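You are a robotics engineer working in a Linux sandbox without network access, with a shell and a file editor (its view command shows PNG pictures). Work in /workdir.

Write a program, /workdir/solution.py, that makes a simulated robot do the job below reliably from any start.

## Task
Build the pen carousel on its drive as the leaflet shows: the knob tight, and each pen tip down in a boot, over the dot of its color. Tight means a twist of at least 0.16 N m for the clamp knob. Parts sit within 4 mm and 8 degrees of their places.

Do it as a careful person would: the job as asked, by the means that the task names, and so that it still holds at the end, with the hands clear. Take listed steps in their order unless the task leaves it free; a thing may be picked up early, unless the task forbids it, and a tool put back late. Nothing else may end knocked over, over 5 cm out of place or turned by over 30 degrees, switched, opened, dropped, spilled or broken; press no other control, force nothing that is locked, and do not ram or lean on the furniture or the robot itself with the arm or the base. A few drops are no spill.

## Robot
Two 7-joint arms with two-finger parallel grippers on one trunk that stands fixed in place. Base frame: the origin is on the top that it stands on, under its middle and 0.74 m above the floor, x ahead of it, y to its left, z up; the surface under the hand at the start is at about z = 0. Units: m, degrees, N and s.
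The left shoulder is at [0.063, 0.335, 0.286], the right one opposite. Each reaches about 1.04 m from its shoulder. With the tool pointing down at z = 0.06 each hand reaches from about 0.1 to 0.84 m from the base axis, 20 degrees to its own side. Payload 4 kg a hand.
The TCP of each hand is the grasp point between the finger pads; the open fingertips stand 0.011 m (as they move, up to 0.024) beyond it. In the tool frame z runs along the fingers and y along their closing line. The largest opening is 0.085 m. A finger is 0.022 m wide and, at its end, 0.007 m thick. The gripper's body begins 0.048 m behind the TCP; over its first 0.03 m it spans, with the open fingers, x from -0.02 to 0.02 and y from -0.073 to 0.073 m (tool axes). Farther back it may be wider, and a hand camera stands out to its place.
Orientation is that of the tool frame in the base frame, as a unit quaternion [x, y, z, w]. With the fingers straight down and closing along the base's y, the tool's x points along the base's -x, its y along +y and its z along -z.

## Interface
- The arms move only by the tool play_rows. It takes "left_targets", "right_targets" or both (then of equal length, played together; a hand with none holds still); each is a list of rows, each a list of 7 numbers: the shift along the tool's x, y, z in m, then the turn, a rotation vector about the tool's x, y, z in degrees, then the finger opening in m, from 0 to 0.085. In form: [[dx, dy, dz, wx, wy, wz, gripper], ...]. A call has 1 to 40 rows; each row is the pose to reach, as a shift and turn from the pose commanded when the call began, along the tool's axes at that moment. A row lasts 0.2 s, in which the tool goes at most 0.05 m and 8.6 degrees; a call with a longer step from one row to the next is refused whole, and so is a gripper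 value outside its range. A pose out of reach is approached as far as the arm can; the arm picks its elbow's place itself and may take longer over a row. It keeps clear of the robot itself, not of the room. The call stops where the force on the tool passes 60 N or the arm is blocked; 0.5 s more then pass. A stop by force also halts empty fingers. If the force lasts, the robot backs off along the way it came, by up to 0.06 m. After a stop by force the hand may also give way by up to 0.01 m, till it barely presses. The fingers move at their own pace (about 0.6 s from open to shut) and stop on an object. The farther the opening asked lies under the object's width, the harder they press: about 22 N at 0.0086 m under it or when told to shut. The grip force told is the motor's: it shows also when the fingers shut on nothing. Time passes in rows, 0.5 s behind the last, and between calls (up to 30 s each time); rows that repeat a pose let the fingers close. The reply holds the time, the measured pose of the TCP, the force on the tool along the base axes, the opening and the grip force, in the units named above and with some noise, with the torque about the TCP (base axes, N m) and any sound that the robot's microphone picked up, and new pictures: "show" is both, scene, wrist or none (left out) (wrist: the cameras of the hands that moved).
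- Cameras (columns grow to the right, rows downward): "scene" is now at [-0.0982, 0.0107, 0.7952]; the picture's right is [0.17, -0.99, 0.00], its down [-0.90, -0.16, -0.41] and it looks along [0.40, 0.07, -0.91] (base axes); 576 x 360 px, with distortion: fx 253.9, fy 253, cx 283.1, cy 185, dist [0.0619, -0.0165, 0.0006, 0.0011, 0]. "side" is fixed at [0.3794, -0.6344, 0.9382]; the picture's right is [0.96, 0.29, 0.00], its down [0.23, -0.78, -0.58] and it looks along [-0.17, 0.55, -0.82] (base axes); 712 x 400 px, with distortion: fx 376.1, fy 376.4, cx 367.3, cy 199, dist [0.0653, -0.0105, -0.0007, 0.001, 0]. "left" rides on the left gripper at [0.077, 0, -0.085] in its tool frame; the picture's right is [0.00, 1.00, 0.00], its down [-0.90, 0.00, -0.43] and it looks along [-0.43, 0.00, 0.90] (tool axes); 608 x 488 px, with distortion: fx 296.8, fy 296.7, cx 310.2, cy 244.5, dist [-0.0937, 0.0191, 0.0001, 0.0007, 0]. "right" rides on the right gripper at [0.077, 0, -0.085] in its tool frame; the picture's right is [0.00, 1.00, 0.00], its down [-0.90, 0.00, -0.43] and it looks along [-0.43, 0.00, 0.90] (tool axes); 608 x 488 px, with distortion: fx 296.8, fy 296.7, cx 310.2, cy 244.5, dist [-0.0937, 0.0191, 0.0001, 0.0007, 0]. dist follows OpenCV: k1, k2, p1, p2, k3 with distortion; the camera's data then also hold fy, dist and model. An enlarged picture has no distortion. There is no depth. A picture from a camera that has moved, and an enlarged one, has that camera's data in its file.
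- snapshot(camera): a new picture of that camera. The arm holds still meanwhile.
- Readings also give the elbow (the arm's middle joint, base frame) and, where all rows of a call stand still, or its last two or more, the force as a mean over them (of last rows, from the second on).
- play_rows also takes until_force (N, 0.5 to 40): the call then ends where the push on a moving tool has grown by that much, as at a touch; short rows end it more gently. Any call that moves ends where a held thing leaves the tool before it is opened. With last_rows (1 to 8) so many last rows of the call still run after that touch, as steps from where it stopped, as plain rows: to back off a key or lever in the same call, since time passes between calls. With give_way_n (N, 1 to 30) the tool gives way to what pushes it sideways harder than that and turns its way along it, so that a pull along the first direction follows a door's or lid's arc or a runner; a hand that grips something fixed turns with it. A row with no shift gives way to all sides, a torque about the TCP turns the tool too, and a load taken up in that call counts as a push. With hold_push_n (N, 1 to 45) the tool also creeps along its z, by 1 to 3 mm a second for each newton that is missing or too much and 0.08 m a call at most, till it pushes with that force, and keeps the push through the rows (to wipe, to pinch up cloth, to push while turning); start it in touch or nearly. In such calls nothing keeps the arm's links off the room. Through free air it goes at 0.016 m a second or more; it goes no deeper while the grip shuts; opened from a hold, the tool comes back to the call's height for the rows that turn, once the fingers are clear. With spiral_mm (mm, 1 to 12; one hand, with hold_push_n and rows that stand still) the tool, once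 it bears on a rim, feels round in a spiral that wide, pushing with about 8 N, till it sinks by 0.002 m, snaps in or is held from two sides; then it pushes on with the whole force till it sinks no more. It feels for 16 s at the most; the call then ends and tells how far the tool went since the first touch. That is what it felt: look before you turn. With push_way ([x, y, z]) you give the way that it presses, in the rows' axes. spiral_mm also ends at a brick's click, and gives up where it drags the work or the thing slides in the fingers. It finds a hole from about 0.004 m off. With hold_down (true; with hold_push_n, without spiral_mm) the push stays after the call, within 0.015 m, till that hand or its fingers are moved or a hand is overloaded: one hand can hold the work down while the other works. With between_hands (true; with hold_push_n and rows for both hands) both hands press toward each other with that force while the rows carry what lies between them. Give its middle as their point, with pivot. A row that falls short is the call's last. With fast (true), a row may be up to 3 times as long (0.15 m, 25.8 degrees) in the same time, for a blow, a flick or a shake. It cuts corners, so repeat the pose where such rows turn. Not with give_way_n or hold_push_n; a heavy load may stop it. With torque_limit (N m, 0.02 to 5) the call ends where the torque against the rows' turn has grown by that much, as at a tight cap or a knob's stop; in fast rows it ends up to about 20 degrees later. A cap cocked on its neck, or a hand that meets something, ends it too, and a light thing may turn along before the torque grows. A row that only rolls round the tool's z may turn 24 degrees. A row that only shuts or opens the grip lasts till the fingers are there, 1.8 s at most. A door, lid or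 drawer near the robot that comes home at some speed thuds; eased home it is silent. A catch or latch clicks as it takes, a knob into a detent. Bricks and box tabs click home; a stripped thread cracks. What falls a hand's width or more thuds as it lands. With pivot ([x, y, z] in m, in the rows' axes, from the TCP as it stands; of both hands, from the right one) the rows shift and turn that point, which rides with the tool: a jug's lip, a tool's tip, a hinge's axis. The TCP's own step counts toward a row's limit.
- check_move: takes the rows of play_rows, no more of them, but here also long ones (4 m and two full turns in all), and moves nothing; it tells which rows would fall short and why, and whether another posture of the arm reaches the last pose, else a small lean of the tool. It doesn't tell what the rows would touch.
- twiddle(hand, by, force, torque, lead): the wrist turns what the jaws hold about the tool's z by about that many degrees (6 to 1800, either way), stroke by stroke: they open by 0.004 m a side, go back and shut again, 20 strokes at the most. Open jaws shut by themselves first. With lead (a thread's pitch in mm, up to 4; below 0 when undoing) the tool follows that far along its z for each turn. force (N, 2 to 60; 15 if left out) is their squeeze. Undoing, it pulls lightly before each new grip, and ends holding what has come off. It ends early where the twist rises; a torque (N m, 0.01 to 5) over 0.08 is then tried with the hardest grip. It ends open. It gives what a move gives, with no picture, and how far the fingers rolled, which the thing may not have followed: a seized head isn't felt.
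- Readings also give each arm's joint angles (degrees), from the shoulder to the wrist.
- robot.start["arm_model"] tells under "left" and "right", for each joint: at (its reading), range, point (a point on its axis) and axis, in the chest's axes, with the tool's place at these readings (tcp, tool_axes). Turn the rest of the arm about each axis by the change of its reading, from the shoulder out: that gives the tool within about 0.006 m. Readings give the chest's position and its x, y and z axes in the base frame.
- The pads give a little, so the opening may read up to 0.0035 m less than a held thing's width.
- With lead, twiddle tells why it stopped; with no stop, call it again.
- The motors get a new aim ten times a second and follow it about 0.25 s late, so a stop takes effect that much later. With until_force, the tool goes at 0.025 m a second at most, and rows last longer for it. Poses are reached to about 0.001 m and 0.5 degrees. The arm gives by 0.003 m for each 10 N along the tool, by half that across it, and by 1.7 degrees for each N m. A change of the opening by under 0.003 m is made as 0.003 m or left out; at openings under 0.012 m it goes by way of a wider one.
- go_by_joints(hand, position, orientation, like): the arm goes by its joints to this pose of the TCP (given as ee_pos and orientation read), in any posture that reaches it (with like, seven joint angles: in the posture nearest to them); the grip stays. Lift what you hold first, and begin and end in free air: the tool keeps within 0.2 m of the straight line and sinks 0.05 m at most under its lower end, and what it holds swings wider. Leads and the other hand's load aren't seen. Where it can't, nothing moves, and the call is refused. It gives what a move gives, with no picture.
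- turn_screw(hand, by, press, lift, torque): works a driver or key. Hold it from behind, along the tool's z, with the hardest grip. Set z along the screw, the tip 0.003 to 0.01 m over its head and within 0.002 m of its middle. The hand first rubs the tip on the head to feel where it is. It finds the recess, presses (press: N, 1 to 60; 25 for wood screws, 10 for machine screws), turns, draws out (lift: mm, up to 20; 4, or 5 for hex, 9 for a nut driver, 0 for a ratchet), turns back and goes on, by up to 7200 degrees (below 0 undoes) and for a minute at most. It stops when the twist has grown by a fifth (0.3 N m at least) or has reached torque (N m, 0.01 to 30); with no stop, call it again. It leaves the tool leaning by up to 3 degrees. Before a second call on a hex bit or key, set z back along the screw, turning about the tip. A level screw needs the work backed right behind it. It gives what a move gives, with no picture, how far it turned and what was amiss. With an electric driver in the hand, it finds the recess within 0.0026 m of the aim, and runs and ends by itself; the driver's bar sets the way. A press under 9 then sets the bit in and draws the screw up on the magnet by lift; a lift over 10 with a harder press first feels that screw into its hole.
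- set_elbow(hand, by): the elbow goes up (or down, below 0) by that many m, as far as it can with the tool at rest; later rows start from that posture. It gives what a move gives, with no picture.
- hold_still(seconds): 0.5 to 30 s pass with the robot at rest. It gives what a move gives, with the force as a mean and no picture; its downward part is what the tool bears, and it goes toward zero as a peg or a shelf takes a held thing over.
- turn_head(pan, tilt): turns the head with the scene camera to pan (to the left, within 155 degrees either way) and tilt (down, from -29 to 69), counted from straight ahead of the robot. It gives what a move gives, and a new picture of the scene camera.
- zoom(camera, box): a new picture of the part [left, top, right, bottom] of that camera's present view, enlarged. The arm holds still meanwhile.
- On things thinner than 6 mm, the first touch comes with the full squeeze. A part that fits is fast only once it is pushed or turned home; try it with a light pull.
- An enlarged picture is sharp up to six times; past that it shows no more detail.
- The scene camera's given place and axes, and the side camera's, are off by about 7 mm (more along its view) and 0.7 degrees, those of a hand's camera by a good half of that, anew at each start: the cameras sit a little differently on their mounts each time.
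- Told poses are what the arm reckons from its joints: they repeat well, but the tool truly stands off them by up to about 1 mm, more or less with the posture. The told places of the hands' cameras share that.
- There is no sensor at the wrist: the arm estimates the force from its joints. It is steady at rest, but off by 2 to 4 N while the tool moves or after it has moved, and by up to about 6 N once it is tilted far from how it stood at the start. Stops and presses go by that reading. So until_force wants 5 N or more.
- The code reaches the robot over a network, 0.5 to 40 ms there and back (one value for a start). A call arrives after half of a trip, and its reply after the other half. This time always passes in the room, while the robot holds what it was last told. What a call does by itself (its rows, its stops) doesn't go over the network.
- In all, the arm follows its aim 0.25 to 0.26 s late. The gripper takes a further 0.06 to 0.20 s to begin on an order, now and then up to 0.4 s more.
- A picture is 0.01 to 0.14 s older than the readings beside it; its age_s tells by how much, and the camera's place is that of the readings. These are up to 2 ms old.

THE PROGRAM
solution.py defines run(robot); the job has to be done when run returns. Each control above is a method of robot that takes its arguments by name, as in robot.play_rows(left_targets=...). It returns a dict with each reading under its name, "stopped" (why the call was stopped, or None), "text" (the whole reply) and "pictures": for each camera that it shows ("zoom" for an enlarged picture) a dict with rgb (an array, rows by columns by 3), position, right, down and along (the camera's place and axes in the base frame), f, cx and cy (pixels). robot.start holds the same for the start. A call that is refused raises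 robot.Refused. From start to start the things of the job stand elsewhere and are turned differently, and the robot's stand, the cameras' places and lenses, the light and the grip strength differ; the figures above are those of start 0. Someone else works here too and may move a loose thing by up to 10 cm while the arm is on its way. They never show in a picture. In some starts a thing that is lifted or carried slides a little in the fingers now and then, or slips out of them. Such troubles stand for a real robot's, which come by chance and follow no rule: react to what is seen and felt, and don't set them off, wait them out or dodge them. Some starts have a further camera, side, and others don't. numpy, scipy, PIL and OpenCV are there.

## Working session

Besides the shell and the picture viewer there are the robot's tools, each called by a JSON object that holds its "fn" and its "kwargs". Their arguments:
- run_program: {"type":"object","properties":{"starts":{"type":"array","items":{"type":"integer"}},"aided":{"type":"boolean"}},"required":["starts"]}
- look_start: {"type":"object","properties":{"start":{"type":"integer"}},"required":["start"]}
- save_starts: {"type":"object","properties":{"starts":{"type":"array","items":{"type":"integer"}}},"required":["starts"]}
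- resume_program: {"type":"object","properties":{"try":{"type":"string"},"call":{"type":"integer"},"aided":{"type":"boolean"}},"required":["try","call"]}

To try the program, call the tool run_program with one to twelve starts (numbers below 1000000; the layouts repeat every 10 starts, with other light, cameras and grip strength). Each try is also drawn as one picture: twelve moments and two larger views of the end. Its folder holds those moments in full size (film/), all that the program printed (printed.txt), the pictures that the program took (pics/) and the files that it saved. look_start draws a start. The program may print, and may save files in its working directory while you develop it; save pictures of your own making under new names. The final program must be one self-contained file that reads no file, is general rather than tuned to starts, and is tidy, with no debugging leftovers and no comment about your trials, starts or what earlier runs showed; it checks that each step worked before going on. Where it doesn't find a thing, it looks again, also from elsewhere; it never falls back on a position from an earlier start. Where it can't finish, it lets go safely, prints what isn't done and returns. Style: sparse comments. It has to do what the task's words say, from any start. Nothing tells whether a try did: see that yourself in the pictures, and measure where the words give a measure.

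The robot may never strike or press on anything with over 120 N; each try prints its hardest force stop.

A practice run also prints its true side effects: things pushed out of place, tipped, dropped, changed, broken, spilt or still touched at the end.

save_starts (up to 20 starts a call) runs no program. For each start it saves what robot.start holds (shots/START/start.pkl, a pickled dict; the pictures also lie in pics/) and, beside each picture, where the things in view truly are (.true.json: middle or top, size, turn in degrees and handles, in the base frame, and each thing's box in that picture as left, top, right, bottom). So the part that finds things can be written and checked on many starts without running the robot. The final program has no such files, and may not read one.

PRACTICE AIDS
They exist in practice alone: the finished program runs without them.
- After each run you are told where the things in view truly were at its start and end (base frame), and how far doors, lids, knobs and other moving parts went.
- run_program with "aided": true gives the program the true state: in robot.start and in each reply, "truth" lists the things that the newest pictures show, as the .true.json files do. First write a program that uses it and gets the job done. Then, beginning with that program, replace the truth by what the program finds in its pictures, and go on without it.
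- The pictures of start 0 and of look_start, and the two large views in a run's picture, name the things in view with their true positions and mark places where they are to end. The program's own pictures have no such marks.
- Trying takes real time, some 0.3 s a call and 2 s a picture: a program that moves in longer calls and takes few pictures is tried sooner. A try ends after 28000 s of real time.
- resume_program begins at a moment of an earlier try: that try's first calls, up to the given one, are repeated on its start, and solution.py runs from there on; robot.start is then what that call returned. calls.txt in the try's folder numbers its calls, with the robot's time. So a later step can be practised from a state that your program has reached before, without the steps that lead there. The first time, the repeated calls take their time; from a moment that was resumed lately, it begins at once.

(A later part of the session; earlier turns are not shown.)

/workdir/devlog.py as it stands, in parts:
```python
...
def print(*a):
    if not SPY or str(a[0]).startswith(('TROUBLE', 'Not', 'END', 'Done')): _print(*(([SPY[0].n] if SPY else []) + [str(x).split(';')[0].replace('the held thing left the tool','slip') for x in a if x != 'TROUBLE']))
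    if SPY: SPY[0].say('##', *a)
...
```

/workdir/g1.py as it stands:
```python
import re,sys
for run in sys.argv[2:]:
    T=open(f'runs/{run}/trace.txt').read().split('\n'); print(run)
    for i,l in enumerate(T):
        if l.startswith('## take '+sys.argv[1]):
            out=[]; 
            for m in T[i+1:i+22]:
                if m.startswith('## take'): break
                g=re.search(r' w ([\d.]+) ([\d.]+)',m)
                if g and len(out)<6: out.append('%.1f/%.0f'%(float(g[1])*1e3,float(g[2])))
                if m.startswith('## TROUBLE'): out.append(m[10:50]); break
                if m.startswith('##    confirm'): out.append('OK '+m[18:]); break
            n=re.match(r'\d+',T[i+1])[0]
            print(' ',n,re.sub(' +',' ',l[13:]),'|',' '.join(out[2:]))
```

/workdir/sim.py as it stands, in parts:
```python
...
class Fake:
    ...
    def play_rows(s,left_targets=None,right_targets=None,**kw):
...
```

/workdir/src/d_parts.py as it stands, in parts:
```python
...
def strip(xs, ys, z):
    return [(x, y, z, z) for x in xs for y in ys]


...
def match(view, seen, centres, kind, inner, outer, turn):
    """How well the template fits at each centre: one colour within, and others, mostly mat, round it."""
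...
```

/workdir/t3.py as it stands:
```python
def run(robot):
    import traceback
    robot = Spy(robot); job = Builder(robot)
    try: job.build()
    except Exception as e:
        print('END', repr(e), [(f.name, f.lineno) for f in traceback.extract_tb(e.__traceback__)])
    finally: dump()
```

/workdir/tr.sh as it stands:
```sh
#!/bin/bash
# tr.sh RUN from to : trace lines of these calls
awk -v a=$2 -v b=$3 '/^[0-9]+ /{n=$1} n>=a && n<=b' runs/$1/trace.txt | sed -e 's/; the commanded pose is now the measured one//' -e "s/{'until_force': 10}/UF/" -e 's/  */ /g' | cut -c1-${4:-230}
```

```bash
cd /workdir; python g1.py pen 017_start60 017_start61 017_start65 017_start67 017_start68 | sed -e 's/0000000000[0-9]*//; s/999999999[0-9]*//' | cut -c1-170 | awk '{ if ($0 ~ /OK/ || $0 ~ /0\.0164|0\.012 0\.024 -?0 \|/ && $0 !~ /didn|stopped/) next; print }'
```

```text
017_start60
  283  right cost 1.2 [ 0.4456 -0.2081 0.0082] 0.012 0.024 45 | 11.7/17 11.7/18 11.7/18 11.7/17
  332  left cost 5.1 [0.2186 0.0744 0.0082] 0.012 0.019 -40 | 12.0/19 12.0/18 12.0/18 12.0/18
  362  left cost 8.0 [ 0.2983 -0.0924 0.0082] 0.003 0.015 15 | 0.0/21  the fingers didn't get the green pen
  370  right cost 8.3 [ 0.2969 -0.0921 0.0082] 0.003 0.015 15 | 2.3/21 2.9/21 2.3/21 2.3/21
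  436  right cost 4.1 [ 0.3508 -0.2822 0.0082] 0.012 0.024 -20 | 12.0/19 12.0/19 12.0/19 12.0/18
  449  left cost 1.8 [ 0.4231 -0.3 0.0082] 0.012 0.024 45 | 11.7/19 11.7/19 11.7/19 11.7/20
  478  left cost 6.3 [ 0.2994 -0.1045 0.0082] 0.003 0.015 0 | 0.0/18  the fingers didn't get the black pen
  499  right cost 1.8 [0.4507 0.2111 0.0082] 0.012 0.024 45 | 12.0/18 12.0/19 12.0/19 12.0/19
017_start61
  307  right cost 1.5 [0.3609 0.2119 0.0082] 0.012 0.024 35 | 12.0/16 12.0/15 12.0/16 12.0/16
  340  right cost 4.3 [ 0.2832 -0.1929 0.0082] 0.012 0.024 -20 | 12.0/16 12.0/15 12.0/15 12.0/15
  406  right cost 1.4 [0.3861 0.2197 0.0083] 0.012 0.024 45 | 11.6/15 11.6/15 11.6/15 11.6/15
  483  left cost 3.3 [ 0.1623 -0.0938 0.0082] 0.012 0.024 35 | 12.0/16 12.0/16 12.0/15 12.0/16
  498  left cost 1.1 [0.3305 0.2074 0.0082] 0.012 0.024 45 | 12.0/15 12.0/16 12.0/16 12.0/16
  518  right cost 4.1 [ 0.3118 -0.2439 0.0082] 0.012 0.024 -20 | 12.0/15 12.0/15 12.0/15 12.0/15
  531  left cost 1.9 [ 0.3924 -0.2399 0.0082] 0.012 0.024 57 | 11.6/16 11.6/14 11.6/15 11.6/15
017_start65
  269  right cost 4.2 [ 0.1204 -0.0273 0.0082] 0.012 0.024 -20 | 12.0/22 12.0/22 12.0/22 12.0/22
  296  right cost 4.8 [ 0.1302 -0.237 0.0082] 0.012 0.024 -30 | 4.1/0  the fingers didn't get the blue pen
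  337  left cost 7.2 [ 0.226 -0.0117 0.0082] 0.003 0.015 0 | 0.0/21  the fingers didn't get the orange pen
  346  right cost 7.6 [ 0.2272 -0.0123 0.0082] 0.003 0.015 0 | 0.0/25  the fingers didn't get the orange pen
  353  right cost 8.3 [ 0.2272 -0.0121 0.0082] 0.003 0.015 -15 | 0.0/21  the fingers didn't get the orange pen
  360  right cost 8.8 [ 0.2281 -0.0124 0.0082] 0.003 0.015 0 | 0.0/21  the fingers didn't get the orange pen
  368  left cost 8.6 [ 0.229 -0.0125 0.0082] 0.003 0.015 -15 | 1.9/24 0.0/25  stopped in row 3 (left hand): the held 
  467  left cost 1.2 [ 0.4156 -0.212 0.0082] 0.012 0.024 45 | 11.5/22 11.5/22 11.5/22 11.5/21
  485  left cost 6.7 [ 0.2105 -0.3237 0.0082] 0.012 0.016 20 | 12.0/21 12.0/21 12.0/22 12.0/21
  517  right cost 6.6 [ 0.2317 -0.3813 0.0082] 0.003 0.015 -30 | 1.2/24  the fingers didn't get the yellow pen
  524  right cost 6.7 [ 0.2301 -0.3805 0.0082] 0.003 0.015 30 | 1.9/24 0.0/25  stopped in row 3 (right hand): the held
017_start67
  283  left cost 1.7 [0.1805 0.1202 0.0082] 0.012 0.024 -45 | 11.5/31 11.5/31 11.5/31 11.5/31
  302  left cost 2.1 [0.3897 0.0918 0.0082] 0.012 0.024 -45 | 12.1/31 12.1/30 12.1/30 12.1/30
  320  right cost 0.9 [0.4195 0.1809 0.0082] 0.012 0.024 45 | 11.5/29 11.5/30 11.5/29 11.5/29
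  339  left cost 5.7 [ 0.0137 -0.1066 0.0082] 0.012 0.024 -20 | 12.1/30 12.1/30 12.1/30 12.1/30
  372  right cost 6.7 [ 0.1913 -0.4238 0.0082] 0.003 0.015 -30 | 0.0/34  the fingers didn't get the purple pen
  381  right cost 7.0 [ 0.1896 -0.4224 0.0082] 0.003 0.015 30 | 0.0/34  the fingers didn't get the purple pen
  390  right cost 7.0 [ 0.1877 -0.4202 0.0082] 0.003 0.015 30 | 2.9/36 2.3/36 0.0/33  stopped (right hand): the held thing le
  426  left cost 7.9 [ 0.1492 -0.3512 0.0082] 0.003 0.01 30 | 0.0/32  the fingers didn't get the orange pen
  555  right cost 1.8 [0.4216 0.1788 0.0082] 0.012 0.024 57 | 12.1/30 12.1/30 12.1/29 11.5/29
  578  right cost 6.7 [ 0.0137 -0.2301 0.0082] 0.003 0.015 -45 | 0.0/34  the fingers didn't get the brown pen
  610  left cost 7.1 [ 0.0041 -0.2369 0.0078] 0.003 0.015 -45 | 0.0/33  the fingers didn't get the brown pen
  625  left cost 7.3 [ 0.0017 -0.2401 0.0078] 0.003 0.015 45 | 2.9/35 2.9/36 0.0/34  stopped (left hand): the held thing lef
017_start68
  319  right cost 4.1 [ 0.4247 -0.4289 0.0082] 0.012 0.024 -20 | 12.0/37 12.0/37 12.0/37 12.0/36
  359  right cost 1.0 [ 0.4222 -0.3309 0.0082] 0.012 0.024 57 | 12.0/25 12.0/25 12.0/24 12.0/24
  379  right cost 6.2 [ 0.5154 -0.2688 0.0082] 0.003 0.015 -15 | 0.0/31  the fingers didn't get the blue pen
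  386  right cost 7.2 [ 0.518 -0.2699 0.0082] 0.003 0.015 -15 | 2.3/34 0.0/33  stopped in row 3 (right hand): the held
  404  right cost 6.8 [ 0.5207 -0.2755 0.0088] 0.003 0.015 -30 | 2.7/35 2.3/34 0.0/32  stopped (right hand): the held thing le
  466  right cost 4.1 [ 0.1612 -0.1176 0.0082] 0.012 0.024 -20 | 12.0/37 12.0/37 12.0/36 12.0/36
  496  right cost 4.9 [ 0.3549 -0.1712 0.0082] 0.012 0.019 -20 | 12.0/38 12.0/37 12.0/37 12.0/36
  525  right cost 6.5 [ 0.2575 -0.4359 0.0082] 0.003 0.015 -15 | 0.0/33  the fingers didn't get the black pen
  534  right cost 6.6 [ 0.2554 -0.4359 0.0082] 0.003 0.015 30 | 1.7/35 0.0/32  stopped in row 3 (right hand): the held
  561  right cost 2.4 [ 0.446 -0.3586 0.0082] 0.012 0.024 35 | 12.0/26 12.0/26 12.0/26 12.0/26
```

```bash
cd /workdir && ./tr.sh 017_start69 40 56 200; ./tr.sh 017_start67 54 64 200
```

```text
40 go_b l 102+17.4 [0.4664 0.2748 0.1204] q [ 34 31 38 110 -25 47 -122] F [-0.7, 1.6, 0.6] w 0.0851 0.0 
41 zoom l [179, 130, 426, 328] # 18
## track wheel [-0.3977 1.2655 0. ] 0.80 0.8 
## take wheel None left cost 0.4 [0.4639 0.2735 0.012 ] 0.028 0.04 0
42 play l 105+2.7 [0.4654 0.2755 0.07 ] q [ 31 36 34 113 -30 40 -117] F [-0.9, 1.6, 1.1] w 0.0405 0.0 (2, [1.1, 0.7, 50.0, 40.0]) 
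43 play l 107+2.2 [0.4654 0.2759 0.035 ] q [ 28 40 30 114 -34 35 -114] F [0.7, 1.1, -1.1] w 0.0405 0.0 (8, [0.0, 0.0, 35.0, 40.0]) UF 
44 play l 108+1.1 [0.4654 0.2758 0.0351] q [ 28 40 30 114 -34 35 -114] F [0.8, 1.2, -1.0] w 0.0203 0.0 (1, [0.0, 0.0, 0.0, 20.0]) 
## TROUBLE the fingers didn't get the wheel
45 play l 110+1.9 [0.4652 0.2763 0.16 ] q [ 37 27 41 108 -22 53 -124] F [0.1, 1.1, -0.5] w 0.0203 0.0 (7, [0.4, 0.3, -124.9, 20.0]) 
46 go_b l 114+3.2 [0.4653 0.2756 0.12 ] q [ 7 28 -1 109 1 43 -103] F [-0.4, 2.6, 0.5] w 0.0203 0.1 
47 zoom l [180, 130, 428, 329] # 19
## track wheel [-2.7039 -3.7723 0. ] 0.14 0.16 
## TROUBLE the wheel isn't where it was
48 play l 116+2.5 [0.4651 0.2753 0.1599] q [ 7 24 -1 107 1 50 -102] F [-0.5, 1.4, -0.7] w 0.0203 0.0 (2, [0.3, -0.2, -39.9, 20.0]) 
49 go_b l 118+1.8 [0.465 0.2748 0.2804] q [ 7 15 0 94 0 71 -90] F [-2.0, 1.4, -0.9] w 0.0203 0.0 
50 zoom l [124, 0, 484, 290] # 20
51 go_b l 120+2.4 [0.433 0.3945 0.1644] q [-22 22 0 111 -19 52 -66] F [1.0, 1.6, 1.1] w 0.0203 0.0 
52 zoom l [196, 119, 413, 293] # 21
53 go_b l 125+5.0 [0.4789 0.3396 0.1643] q [ 1 34 -1 90 5 71 16] F [-1.0, 3.8, -0.5] w 0.0203 0.1 
54 zoom l [197, 119, 414, 293] # 22
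55 go_b l 131+5.7 [0.4083 0.3266 0.1648] q [ 9 12 -2 127 22 34 112] F [-1.6, 2.3, -0.3] w 0.0203 0.0 
56 zoom l [197, 119, 414, 292] # 23
## hunt wheel None [0.4383 0.3517 0.01 ] 3
## END ValueError('cannot reshape array of size 0 into shape (0,2)') [('run', 1751), ('build', 1703), ('carry_out', 1687), ('advance', 1661), ('find', 1215), ('hunt', 1198), ('locate', 722), ('turned_
54 zoom l [182, 128, 429, 327] # 20
## confirm wheel [-0.044 0.0738 -0.0235] 0.82
55 go_b l 123+4.3 [0.2652 0.2222 0.1168] q [ 73 24 48 131 -12 46 -136] F [0.4, 0.0, -1.0] w 0.0324 0.1 
56 zoom l [218, 157, 393, 298] # 21
## track boot [0.2007 0.494 0. ] 0.97 0.97 open 0.98
## take boot None left cost 1.7 [0.2523 0.246 0.0093] 0.016 0.028 15
57 play l 125+1.9 [0.2548 0.2415 0.0697] q [ 65 30 42 137 -19 34 -128] F [-0.1, -1.3, 0.9] w 0.0275 0.0 (2, [9.4, 0.4, 51.3, 28.0]) 
58 play l 127+2.1 [0.2543 0.2414 0.0343] q [ 60 36 35 138 -26 27 -123] F [-0.4, 2.0, 1.2] w 0.0275 0.1 (8, [-9.1, 0.0, 33.8, 28.0]) UF 
59 play l 128+0.9 [0.2543 0.2415 0.0353] q [ 60 36 35 138 -26 27 -123] F [-0.3, 0.0, 1.0] w 0.0072 0.1 (1, [0.0, 0.0, 0.0, 8.0]) 
## TROUBLE the fingers didn't get the boot
60 play l 129+0.9 [0.2543 0.2416 0.0352] q [ 60 36 35 138 -26 27 -123] F [-0.3, -0.1, 1.0] w 0.0131 0.0 (1, [0.0, 0.0, 0.0, 13.2]) 
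61 play l 131+1.9 [0.2547 0.2413 0.1599] q [ 79 14 55 130 -4 54 -142] F [0.2, 0.3, -1.1] w 0.0131 0.0 (7, [32.8, -0.1, -120.8, 13.2]) 
62 go_b l 135+3.5 [0.2762 0.2324 0.1169] q [ 76 37 73 128 -33 59 -130] F [1.6, 1.9, 0.7] w 0.0131 0.1 
63 zoom l [219, 155, 394, 296] # 22
## track boot [3.2709 3.415 0. ] 0.14 0.19 open -0.96
## TROUBLE the boot isn't where it was
64 play l 136+1.2 [0.276 0.2326 0.1603] q [ 82 32 80 125 -26 66 -135] F [1.0, -0.2, -0.1] w 0.0131 0.0 (3, [10.8, -0.1, -41.7, 13.2]) 
```

```bash
cd /workdir && ./tr.sh 017_start65 335 340 200; ./tr.sh 017_start65 294 299 200;  ./tr.sh 017_start68 377 382 200; cat > solution.py <<'E'
import numpy as np
def run(robot):
    H='left'
    def rows(r,**k): return robot.play_rows(**{H+'_targets':r},**k)
    def s(o): return '%.1f/%.0f%s z%.1f F%.1f'%(o[H+'_width']*1e3,o[H+'_finger_force'],'!' if o['stopped'] else '',o[H+'_ee_pos'][2]*1e3,o[H+'_ft_force'][2])
    z=0
    for d in (0.001,0.002,0.003,0.0015,0.0025,.002,.003):
        out=[s(rows([[0,0,-.004-z,0,0,0,.013]])), s(rows([[0,0,(.004+d)*k/3,0,0,0,.013] for k in (1,2,3)]))]; z=d
        o=rows([[0,0,0,0,0,0,0]]); out.append('shut '+s(o))
        if o[H+'_width']>.001:
            o=rows([[0,0,-.004*k,0,0,0,0] for k in (1,2)]); out.append('up '+s(o))
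            if not o['stopped']:
                o=rows([[0,0,-.002,0,0,0,0],[0,0,0,0,0,0,0]]*15); out.append('wait '+s(o))
                if not o['stopped']: out.append('down '+s(rows([[0,0,.004*k,0,0,0,0] for k in (1,2)])))
            if o['stopped']:
                print(d,*out); return
        out.append('open '+s(rows([[0,0,0,0,0,0,.013]])))
        print(d,*out)
E
```

```text
335 go_b l 790+7.0 [ 0.2185 -0.0118 0.1238] q [ 66 24 1 115 -1 41 110] F [1.4, -0.3, 0.6] w 0.0245 0.1 
336 zoom l [227, 160, 398, 298] # 88
## track pen [ 1.3227 -0.4689 0. ] 0.95 0.95 
## colour 1 [3. 0.16 0.76 0.68 1.38 1.39 2.45 4.47]
## take pen 1 left cost 7.2 [ 0.226 -0.0117 0.0082] 0.003 0.015 0
337 play l 791+1.2 [ 0.2196 -0.0128 0.073 ] q [ 66 30 1 118 0 32 108] F [0.1, 0.2, 2.8] w 0.0151 0.0 (2, [-1.3, -0.7, 50.0, 15.0]) 
338 play l 793+2.1 [ 0.2196 -0.012 0.0384] q [ 65 35 0 119 0 26 108] F [1.5, -0.2, 3.4] w 0.0151 0.0 (8, [0.0, 0.0, 35.0, 15.0]) UF 
339 play l 795+1.6 [ 0.2201 -0.0129 0.0397] q [ 65 35 0 119 0 26 108] F [1.1, -0.5, 4.6] w 0.0 20.8 (1, [0.0, 0.0, 0.0, 0.0]) 
## TROUBLE the fingers didn't get the orange pen
340 play l 796+1.2 [ 0.2199 -0.0124 0.0387] q [ 65 35 0 119 0 26 108] F [1.2, -0.9, 1.1] w 0.006 0.1 (1, [0.0, 0.0, 0.0, 6.0]) 
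294 go_b r 704+3.8 [ 0.1754 -0.1769 0.1022] q [ 52 30 -1 124 1 56 -1] F [-0.3, 1.2, -1.4] w 0.0168 0.0 
295 zoom r [225, 178, 391, 311] # 81
## track pen [0.603 0.2708 0. ] 0.88 0.88 
## colour 7 [1.93 4.54 4.64 3.88 0.87 3.48 2.09 0.18]
## take pen 7 right cost 4.8 [ 0.1302 -0.237 0.0082] 0.012 0.024 -30
296 play r 705+1.2 [ 0.1491 -0.2107 0.0641] q [ 52 33 -2 133 2 43 -1] F [-0.4, 0.2, -1.4] w 0.024 0.1 (2, [-17.2, -0.5, 54.2, 24.0]) 
297 play r 707+2.1 [ 0.1487 -0.2106 0.0289] q [ 52 40 -2 134 2 36 -1] F [-1.2, -0.7, -1.1] w 0.024 0.1 (8, [17.5, 0.0, 30.3, 24.0]) UF 
298 play r 708+0.9 [ 0.1487 -0.2106 0.0289] q [ 52 40 -2 134 2 36 -1] F [-1.3, -0.8, -1.0] w 0.0041 0.0 (1, [0.0, 0.0, 0.0, 4.0]) 
## TROUBLE the fingers didn't get the blue pen
299 play r 709+0.9 [ 0.1487 -0.2106 0.0288] q [ 52 40 -2 134 2 36 -1] F [-1.3, -0.8, -1.0] w 0.0101 0.1 (1, [0.0, 0.0, 0.0, 10.1]) 
377 go_b r 868+5.7 [ 0.4845 -0.2706 0.1193] q [-22 30 -41 120 47 30 131] F [-0.1, 0.3, -0.5] w 0.0168 0.0 
378 zoom r [221, 154, 394, 292] # 100
## track pen [1.1432 0.1743 0. ] 0.91 0.91 
## colour 7 [1.99 4.4 2.98 3.73 0.88 3.55 2.04 0.03]
## take pen 7 right cost 6.2 [ 0.5154 -0.2688 0.0082] 0.003 0.015 -15
379 play r 870+1.2 [ 0.5078 -0.2687 0.0718] q [-14 36 -32 118 55 24 123] F [-0.4, -0.2, -0.4] w 0.0141 0.0 (2, [-10.2, 0.2, 51.5, 15.0]) 
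380 play r 872+2.1 [ 0.5068 -0.269 0.0379] q [ -8 39 -23 120 64 17 115] F [0.3, 0.0, 0.9] w 0.0141 0.2 (8, [9.1, 0.0, 33.8, 15.0]) UF 
381 play r 873+1.0 [ 0.5081 -0.2696 0.0389] q [ -8 39 -23 120 64 18 115] F [-0.5, -0.5, 4.6] w 0.0 31.1 (1, [0.0, 0.0, 0.0, 0.0]) 
## TROUBLE the fingers didn't get the blue pen
382 play r 874+1.5 [ 0.5081 -0.2696 0.0392] q [ -9 39 -24 120 63 18 115] F [0.4, 0.0, 0.4] w 0.0061 0.0 (1, [0.0, 0.0, 0.0, 6.0]) 
```

{"fn": "resume_program", "kwargs": {"try": "017_start65", "call": 338, "aided": true}}

```text
start 65: the program ran to its end; ended at 823 s after 28 calls; force stops 0; side effects: pc pen orange is still touched; picture: runs/018_start65/film.png
truly, at the start (base frame, m): carousel wheel middle [0.341, 0.339, 0.012], turned -149.0 degrees; rubber boot middle [0.452, 0.002, 0.01], turned 173.0 degrees; rubber boot middle [0.459, 0.09, 0.01], turned 163.0 degrees; rubber boot middle [0.168, 0.005, 0.01], turned -9.0 degrees; rubber boot middle [0.386, 0.098, 0.01], turned 28.0 degrees; rubber boot middle [0.292, 0.111, 0.01], turned 165.0 degrees; rubber boot middle [0.522, -0.039, 0.01], turned 159.0 degrees; rubber boot middle [0.435, -0.039, 0.01], turned 3.0 degrees; rubber boot middle [0.149, 0.223, 0.01], turned 70.0 degrees; spacer sleeve middle [0.199, -0.166, 0.009], turned 119.0 degrees; pen guide middle [0.403, -0.289, 0.01], turned -28.0 degrees; black plotter pen middle [0.391, -0.174, 0.008], turned 132.0 degrees; red plotter pen middle [0.209, -0.317, 0.008], turned 8.0 degrees; green plotter pen middle [0.122, -0.02, 0.008], turned -15.0 degrees; blue plotter pen middle [0.134, -0.231, 0.008], turned -35.0 degrees; purple plotter pen middle [0.43, -0.43, 0.008], turned -147.0 degrees
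truly, at the end (base frame, m): carousel wheel middle [0.316, -0.025, 0.041], turned 90.0 degrees; rubber boot middle [0.346, -0.055, 0.043], turned 172.0 degrees; rubber boot middle [0.316, 0.017, 0.043], turned 58.0 degrees; rubber boot middle [0.287, 0.005, 0.043], turned 22.0 degrees; rubber boot middle [0.346, 0.005, 0.043], turned 28.0 degrees; rubber boot middle [0.358, -0.025, 0.043], turned -179.0 degrees; rubber boot middle [0.286, -0.055, 0.043], turned -157.0 degrees; rubber boot middle [0.316, -0.068, 0.043], turned 63.0 degrees; rubber boot middle [0.274, -0.026, 0.043], turned 10.0 degrees; spacer sleeve middle [0.316, -0.025, 0.062], turned 147.0 degrees; pen guide middle [0.316, -0.025, 0.08], turned 1.0 degrees; black plotter pen middle [0.391, -0.174, 0.008], turned 132.0 degrees; red plotter pen middle [0.209, -0.317, 0.008], turned 8.0 degrees; green plotter pen middle [0.317, -0.067, 0.069], turned 174.0 degrees; blue plotter pen middle [0.346, -0.055, 0.069], turned -162.0 degrees; purple plotter pen middle [0.358, -0.024, 0.069], turned -15.0 degrees
0.001 12.5/0 z42.2 F0.3 12.5/0 z37.9 F3.0 shut 0.0/25! z39.9 F1.2 open 12.7/0 z39.7 F0.2
0.002 12.7/0 z44.4 F-0.8 12.7/0 z38.4 F1.5 shut 0.0/24 z39.6 F4.4 open 12.7/0 z38.4 F2.1
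0.003 12.7/0 z44.3 F0.0 12.7/0 z38.1 F3.4 shut 0.0/25 z39.8 F6.3 open 12.7/0 z39.9 F1.9
0.0015 12.7/0 z44.5 F0.8 12.7/0 z39.5 F1.8 shut 0.0/25 z39.9 F2.3 open 12.7/0 z38.8 F1.1
0.0025 12.7/0 z44.1 F0.0 12.7/0 z37.9 F2.3 shut 0.0/24 z39.7 F5.4 open 12.7/0 z39.8 F1.2
0.002 12.7/0 z44.9 F0.3 12.7/0 z38.5 F2.6 shut 0.0/24 z39.9 F4.5 open 12.7/0 z38.5 F1.0
0.003 12.7/0 z44.4 F-0.3 12.7/0 z38.0 F1.8 shut 0.0/26 z39.7 F4.1 open 12.7/0 z39.8 F0.2
```

```bash
cd /workdir && cat > g3.py <<'E'
import re,sys,glob,numpy as np,collections
np.set_printoptions(precision=2,suppress=True,linewidth=200)
D=collections.defaultdict(list)
for f in sorted(sum((glob.glob(f'runs/{a}*/trace.txt') for a in sys.argv[1:]),[])):
    n=0; z=0
    for l in open(f):
        m=re.match(r'(\d+) ',l)
        if m: n=int(m[1]); z=l.split('#')[-1].strip() if 'zoom' in l else z
        if not l.startswith('##  '): continue
        w=l[2:].split(); V=[np.array(x.split(),float) for x in re.findall(r'\[([^\]]*)\]',l)]
        rest=[float(x) for x in re.findall(r'-?\d+\.?\d*',re.sub(r'\[[^\]]*\]','',l))]
        tag=f.split('/')[1][-3:]+':%d#%s'%(n,z)
        if w[0]=='track': D['track '+w[1]].append((rest[1],np.linalg.norm(V[0]),tag))
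        if w[0]=='load': D['load '+w[1]].append((rest[0],np.linalg.norm(V[0]),tag)); D['loadpitch '+w[1]].append((rest[1],abs(V[1][1]),tag))
        if w[0]=='pen': D['penfit'].append((rest[0],abs(V[1][1]),tag))
        if w[0]=='confirm': D['confirm '+w[1]].append((rest[0],np.linalg.norm(V[0]),tag))
        if w[0]=='review': D['review '+w[1]].append((rest[1],np.linalg.norm(V[0][:2]),tag)); D['reviewz '+w[1]].append((rest[1],abs(V[0][2]),tag))
        if w[0]=='carrier': D['carrier'].append((rest[1],np.linalg.norm(V[0][:2]),tag))
        if w[0]=='knob': D['knob'].append((rest[0],abs(V[0][2]-.09)*1e3,tag))
        if w[0]=='locate': D['locate '+w[1]].append((rest[0],-rest[1],tag))
        if w[0]=='seat': D['seat '+l.split("'")[1]].append((0,float(w[w.index('fall')+1]),tag))
for k,v in sorted(D.items()):
    a=np.array([x[:2] for x in v]); lo=sorted(v)[:2]; hi=sorted(v,key=lambda x:-x[1])[:2]
    print('%-16s n%3d sup %.2f'%(k,len(v),np.median(a[:,0])),*['%.2f %s'%(x[0],x[2]) for x in lo],'| off %.2f'%np.median(a[:,1]),*['%.2f %s'%x[1:] for x in hi])
E
python g3.py 017
```

```text
carrier          n111 sup 0.77 0.33 t61:237#68 0.38 t67:227#68 | off 0.30 0.73 t67:488#126 0.72 t68:430#113
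confirm boot     n 40 sup 0.96 0.92 t67:196#58 0.93 t65:86#29 | off 0.32 0.84 t65:101#33 0.75 t67:164#50
confirm guide    n  5 sup 0.76 0.70 t67:233#69 0.76 t65:218#64 | off 0.44 1.07 t68:270#76 0.84 t61:243#69
confirm knob     n  5 sup 0.96 0.91 t65:233#68 0.92 t67:250#73 | off 0.56 0.97 t65:233#68 0.92 t61:258#73
confirm pen      n 40 sup 0.89 0.80 t67:461#119 0.80 t67:334#89 | off 0.51 1.54 t67:570#138 1.35 t67:334#89
confirm sleeve   n  5 sup 0.80 0.72 t65:201#60 0.78 t67:217#65 | off 0.24 0.52 t65:201#60 0.48 t60:221#65
confirm wheel    n  5 sup 0.85 0.82 t67:54#20 0.83 t65:54#20 | off 0.22 0.30 t65:54#20 0.25 t68:54#20
knob             n  5 sup 0.87 0.79 t67:264#76 0.85 t68:299#83 | off 0.40 0.70 t67:264#76 0.40 t60:266#76
load boot        n 48 sup 0.61 0.40 t68:201#58 0.41 t68:196#56 | off 0.83 1.86 t67:172#52 1.64 t68:99#32
load guide       n  5 sup 0.78 0.70 t68:263#74 0.71 t67:226#67 | off 0.97 1.49 t67:226#67 1.20 t61:236#67
load knob        n  5 sup 0.80 0.78 t67:243#71 0.80 t65:226#66 | off 1.14 1.49 t60:245#71 1.27 t68:278#78
load pen         n 49 sup 0.85 0.66 t60:387#99 0.73 t68:337#90 | off 0.72 3.36 t60:387#99 2.42 t67:487#125
load sleeve      n  5 sup 0.91 0.83 t65:194#58 0.89 t60:214#63 | off 0.57 1.51 t65:194#58 0.64 t60:214#63
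load wheel       n  5 sup 0.78 0.69 t65:48#19 0.77 t60:48#19 | off 0.76 1.15 t65:48#19 1.12 t68:48#19
loadpitch boot   n 48 sup 0.64 0.41 t68:196#56 0.42 t67:189#56 | off 1.51 6.38 t65:126#39 5.85 t68:149#44
loadpitch guide  n  5 sup 0.78 0.70 t68:263#74 0.73 t67:226#67 | off 0.43 0.56 t67:226#67 0.46 t61:236#67
loadpitch knob   n  5 sup 0.85 0.80 t67:243#71 0.83 t61:251#71 | off 1.56 1.93 t60:245#71 1.73 t67:243#71
loadpitch pen    n 49 sup 0.86 0.76 t60:514#123 0.76 t68:337#90 | off 2.33 5.19 t67:454#117 4.73 t65:326#85
loadpitch sleeve n  5 sup 0.89 0.81 t65:194#58 0.89 t60:214#63 | off 0.90 1.24 t67:210#63 0.90 t65:194#58
loadpitch wheel  n  5 sup 0.78 0.69 t65:48#19 0.78 t60:48#19 | off 0.28 0.40 t65:48#19 0.30 t61:48#19
locate boot      n  2 sup 0.94 0.94 t60:102#33 0.95 t67:72#26 | off -1.00 -1.00 t60:102#33 -1.00 t67:72#26
locate pen       n 10 sup 0.83 0.73 t67:445#115 0.79 t68:420#110 | off -0.96 -0.80 t68:547#139 -0.87 t67:639#154
penfit           n 49 sup 0.87 0.74 t68:337#90 0.76 t60:514#123 | off 2.66 6.10 t68:429#112 5.74 t67:563#136
review boot      n 40 sup 0.86 0.76 t68:236#68 0.78 t67:202#61 | off 0.57 1.13 t60:206#61 1.07 t60:206#61
review pen       n 60 sup 0.83 0.71 t67:467#122 0.72 t67:467#122 | off 0.66 2.26 t68:596#150 2.10 t68:596#150
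reviewz boot     n 40 sup 0.86 0.76 t68:236#68 0.78 t67:202#61 | off 0.11 0.43 t61:212#61 0.31 t67:202#61
reviewz pen      n 60 sup 0.83 0.71 t67:467#122 0.72 t67:467#122 | off 0.46 0.94 t61:553#130 0.91 t61:553#130
seat boot        n 46 sup 0.00 0.00 t67:145#45 0.00 t61:138#41 | off 0.40 5.00 t68:97#31 4.40 t68:204#59
seat guide       n  5 sup 0.00 0.00 t60:233#68 0.00 t68:266#75 | off 0.80 1.00 t67:229#68 0.90 t65:214#63
seat knob        n  5 sup 0.00 0.00 t61:254#72 0.00 t68:281#79 | off 0.60 0.80 t60:248#72 0.60 t65:229#67
seat pen         n 40 sup 0.00 0.00 t68:488#126 0.00 t65:549#132 | off 2.90 5.20 t68:458#121 3.70 t67:668#160
seat sleeve      n  5 sup 0.00 0.00 t61:223#64 0.00 t65:197#59 | off 2.90 3.40 t60:217#64 3.00 t68:249#71
seat wheel       n  5 sup 0.00 0.00 t68:50#19 0.00 t65:50#19 | off 0.50 1.10 t61:50#19 0.70 t67:50#19
track boot       n 49 sup 0.98 0.19 t67:63#22 0.95 t60:136#42 | off 0.75 4.73 t67:63#22 2.53 t61:93#30
track guide      n  5 sup 0.75 0.70 t67:219#66 0.74 t68:256#73 | off 0.62 0.66 t61:229#66 0.62 t60:223#66
track knob       n  5 sup 0.88 0.81 t68:272#77 0.87 t65:220#65 | off 0.48 1.37 t68:272#77 0.98 t60:239#70
track pen        n107 sup 0.91 0.19 t67:433#111 0.42 t61:386#92 | off 1.04 6.62 t67:433#111 6.14 t67:584#141
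track sleeve     n  5 sup 0.90 0.86 t67:204#62 0.89 t65:188#57 | off 0.41 1.01 t61:214#62 0.73 t65:188#57
track wheel      n  7 sup 0.86 0.16 t69:47#19 0.80 t69:41#18 | off 0.75 4.64 t69:47#19 1.33 t69:41#18
```

```bash
cd /workdir && wc -l src/*.py t3.py devlog.py mk.sh && cat mk.sh
```

```text
  112 src/a_geom.py
   80 src/b_room.py
  189 src/c_view.py
  359 src/d_parts.py
  204 src/e_arm.py
  274 src/f_survey.py
  157 src/g_plan.py
  329 src/h_job.py
    7 t3.py
   43 devlog.py
    2 mk.sh
 1756 total
#!/bin/sh
cat src/*.py devlog.py ${1:-t3.py} > solution.py && python -m py_compile solution.py
```

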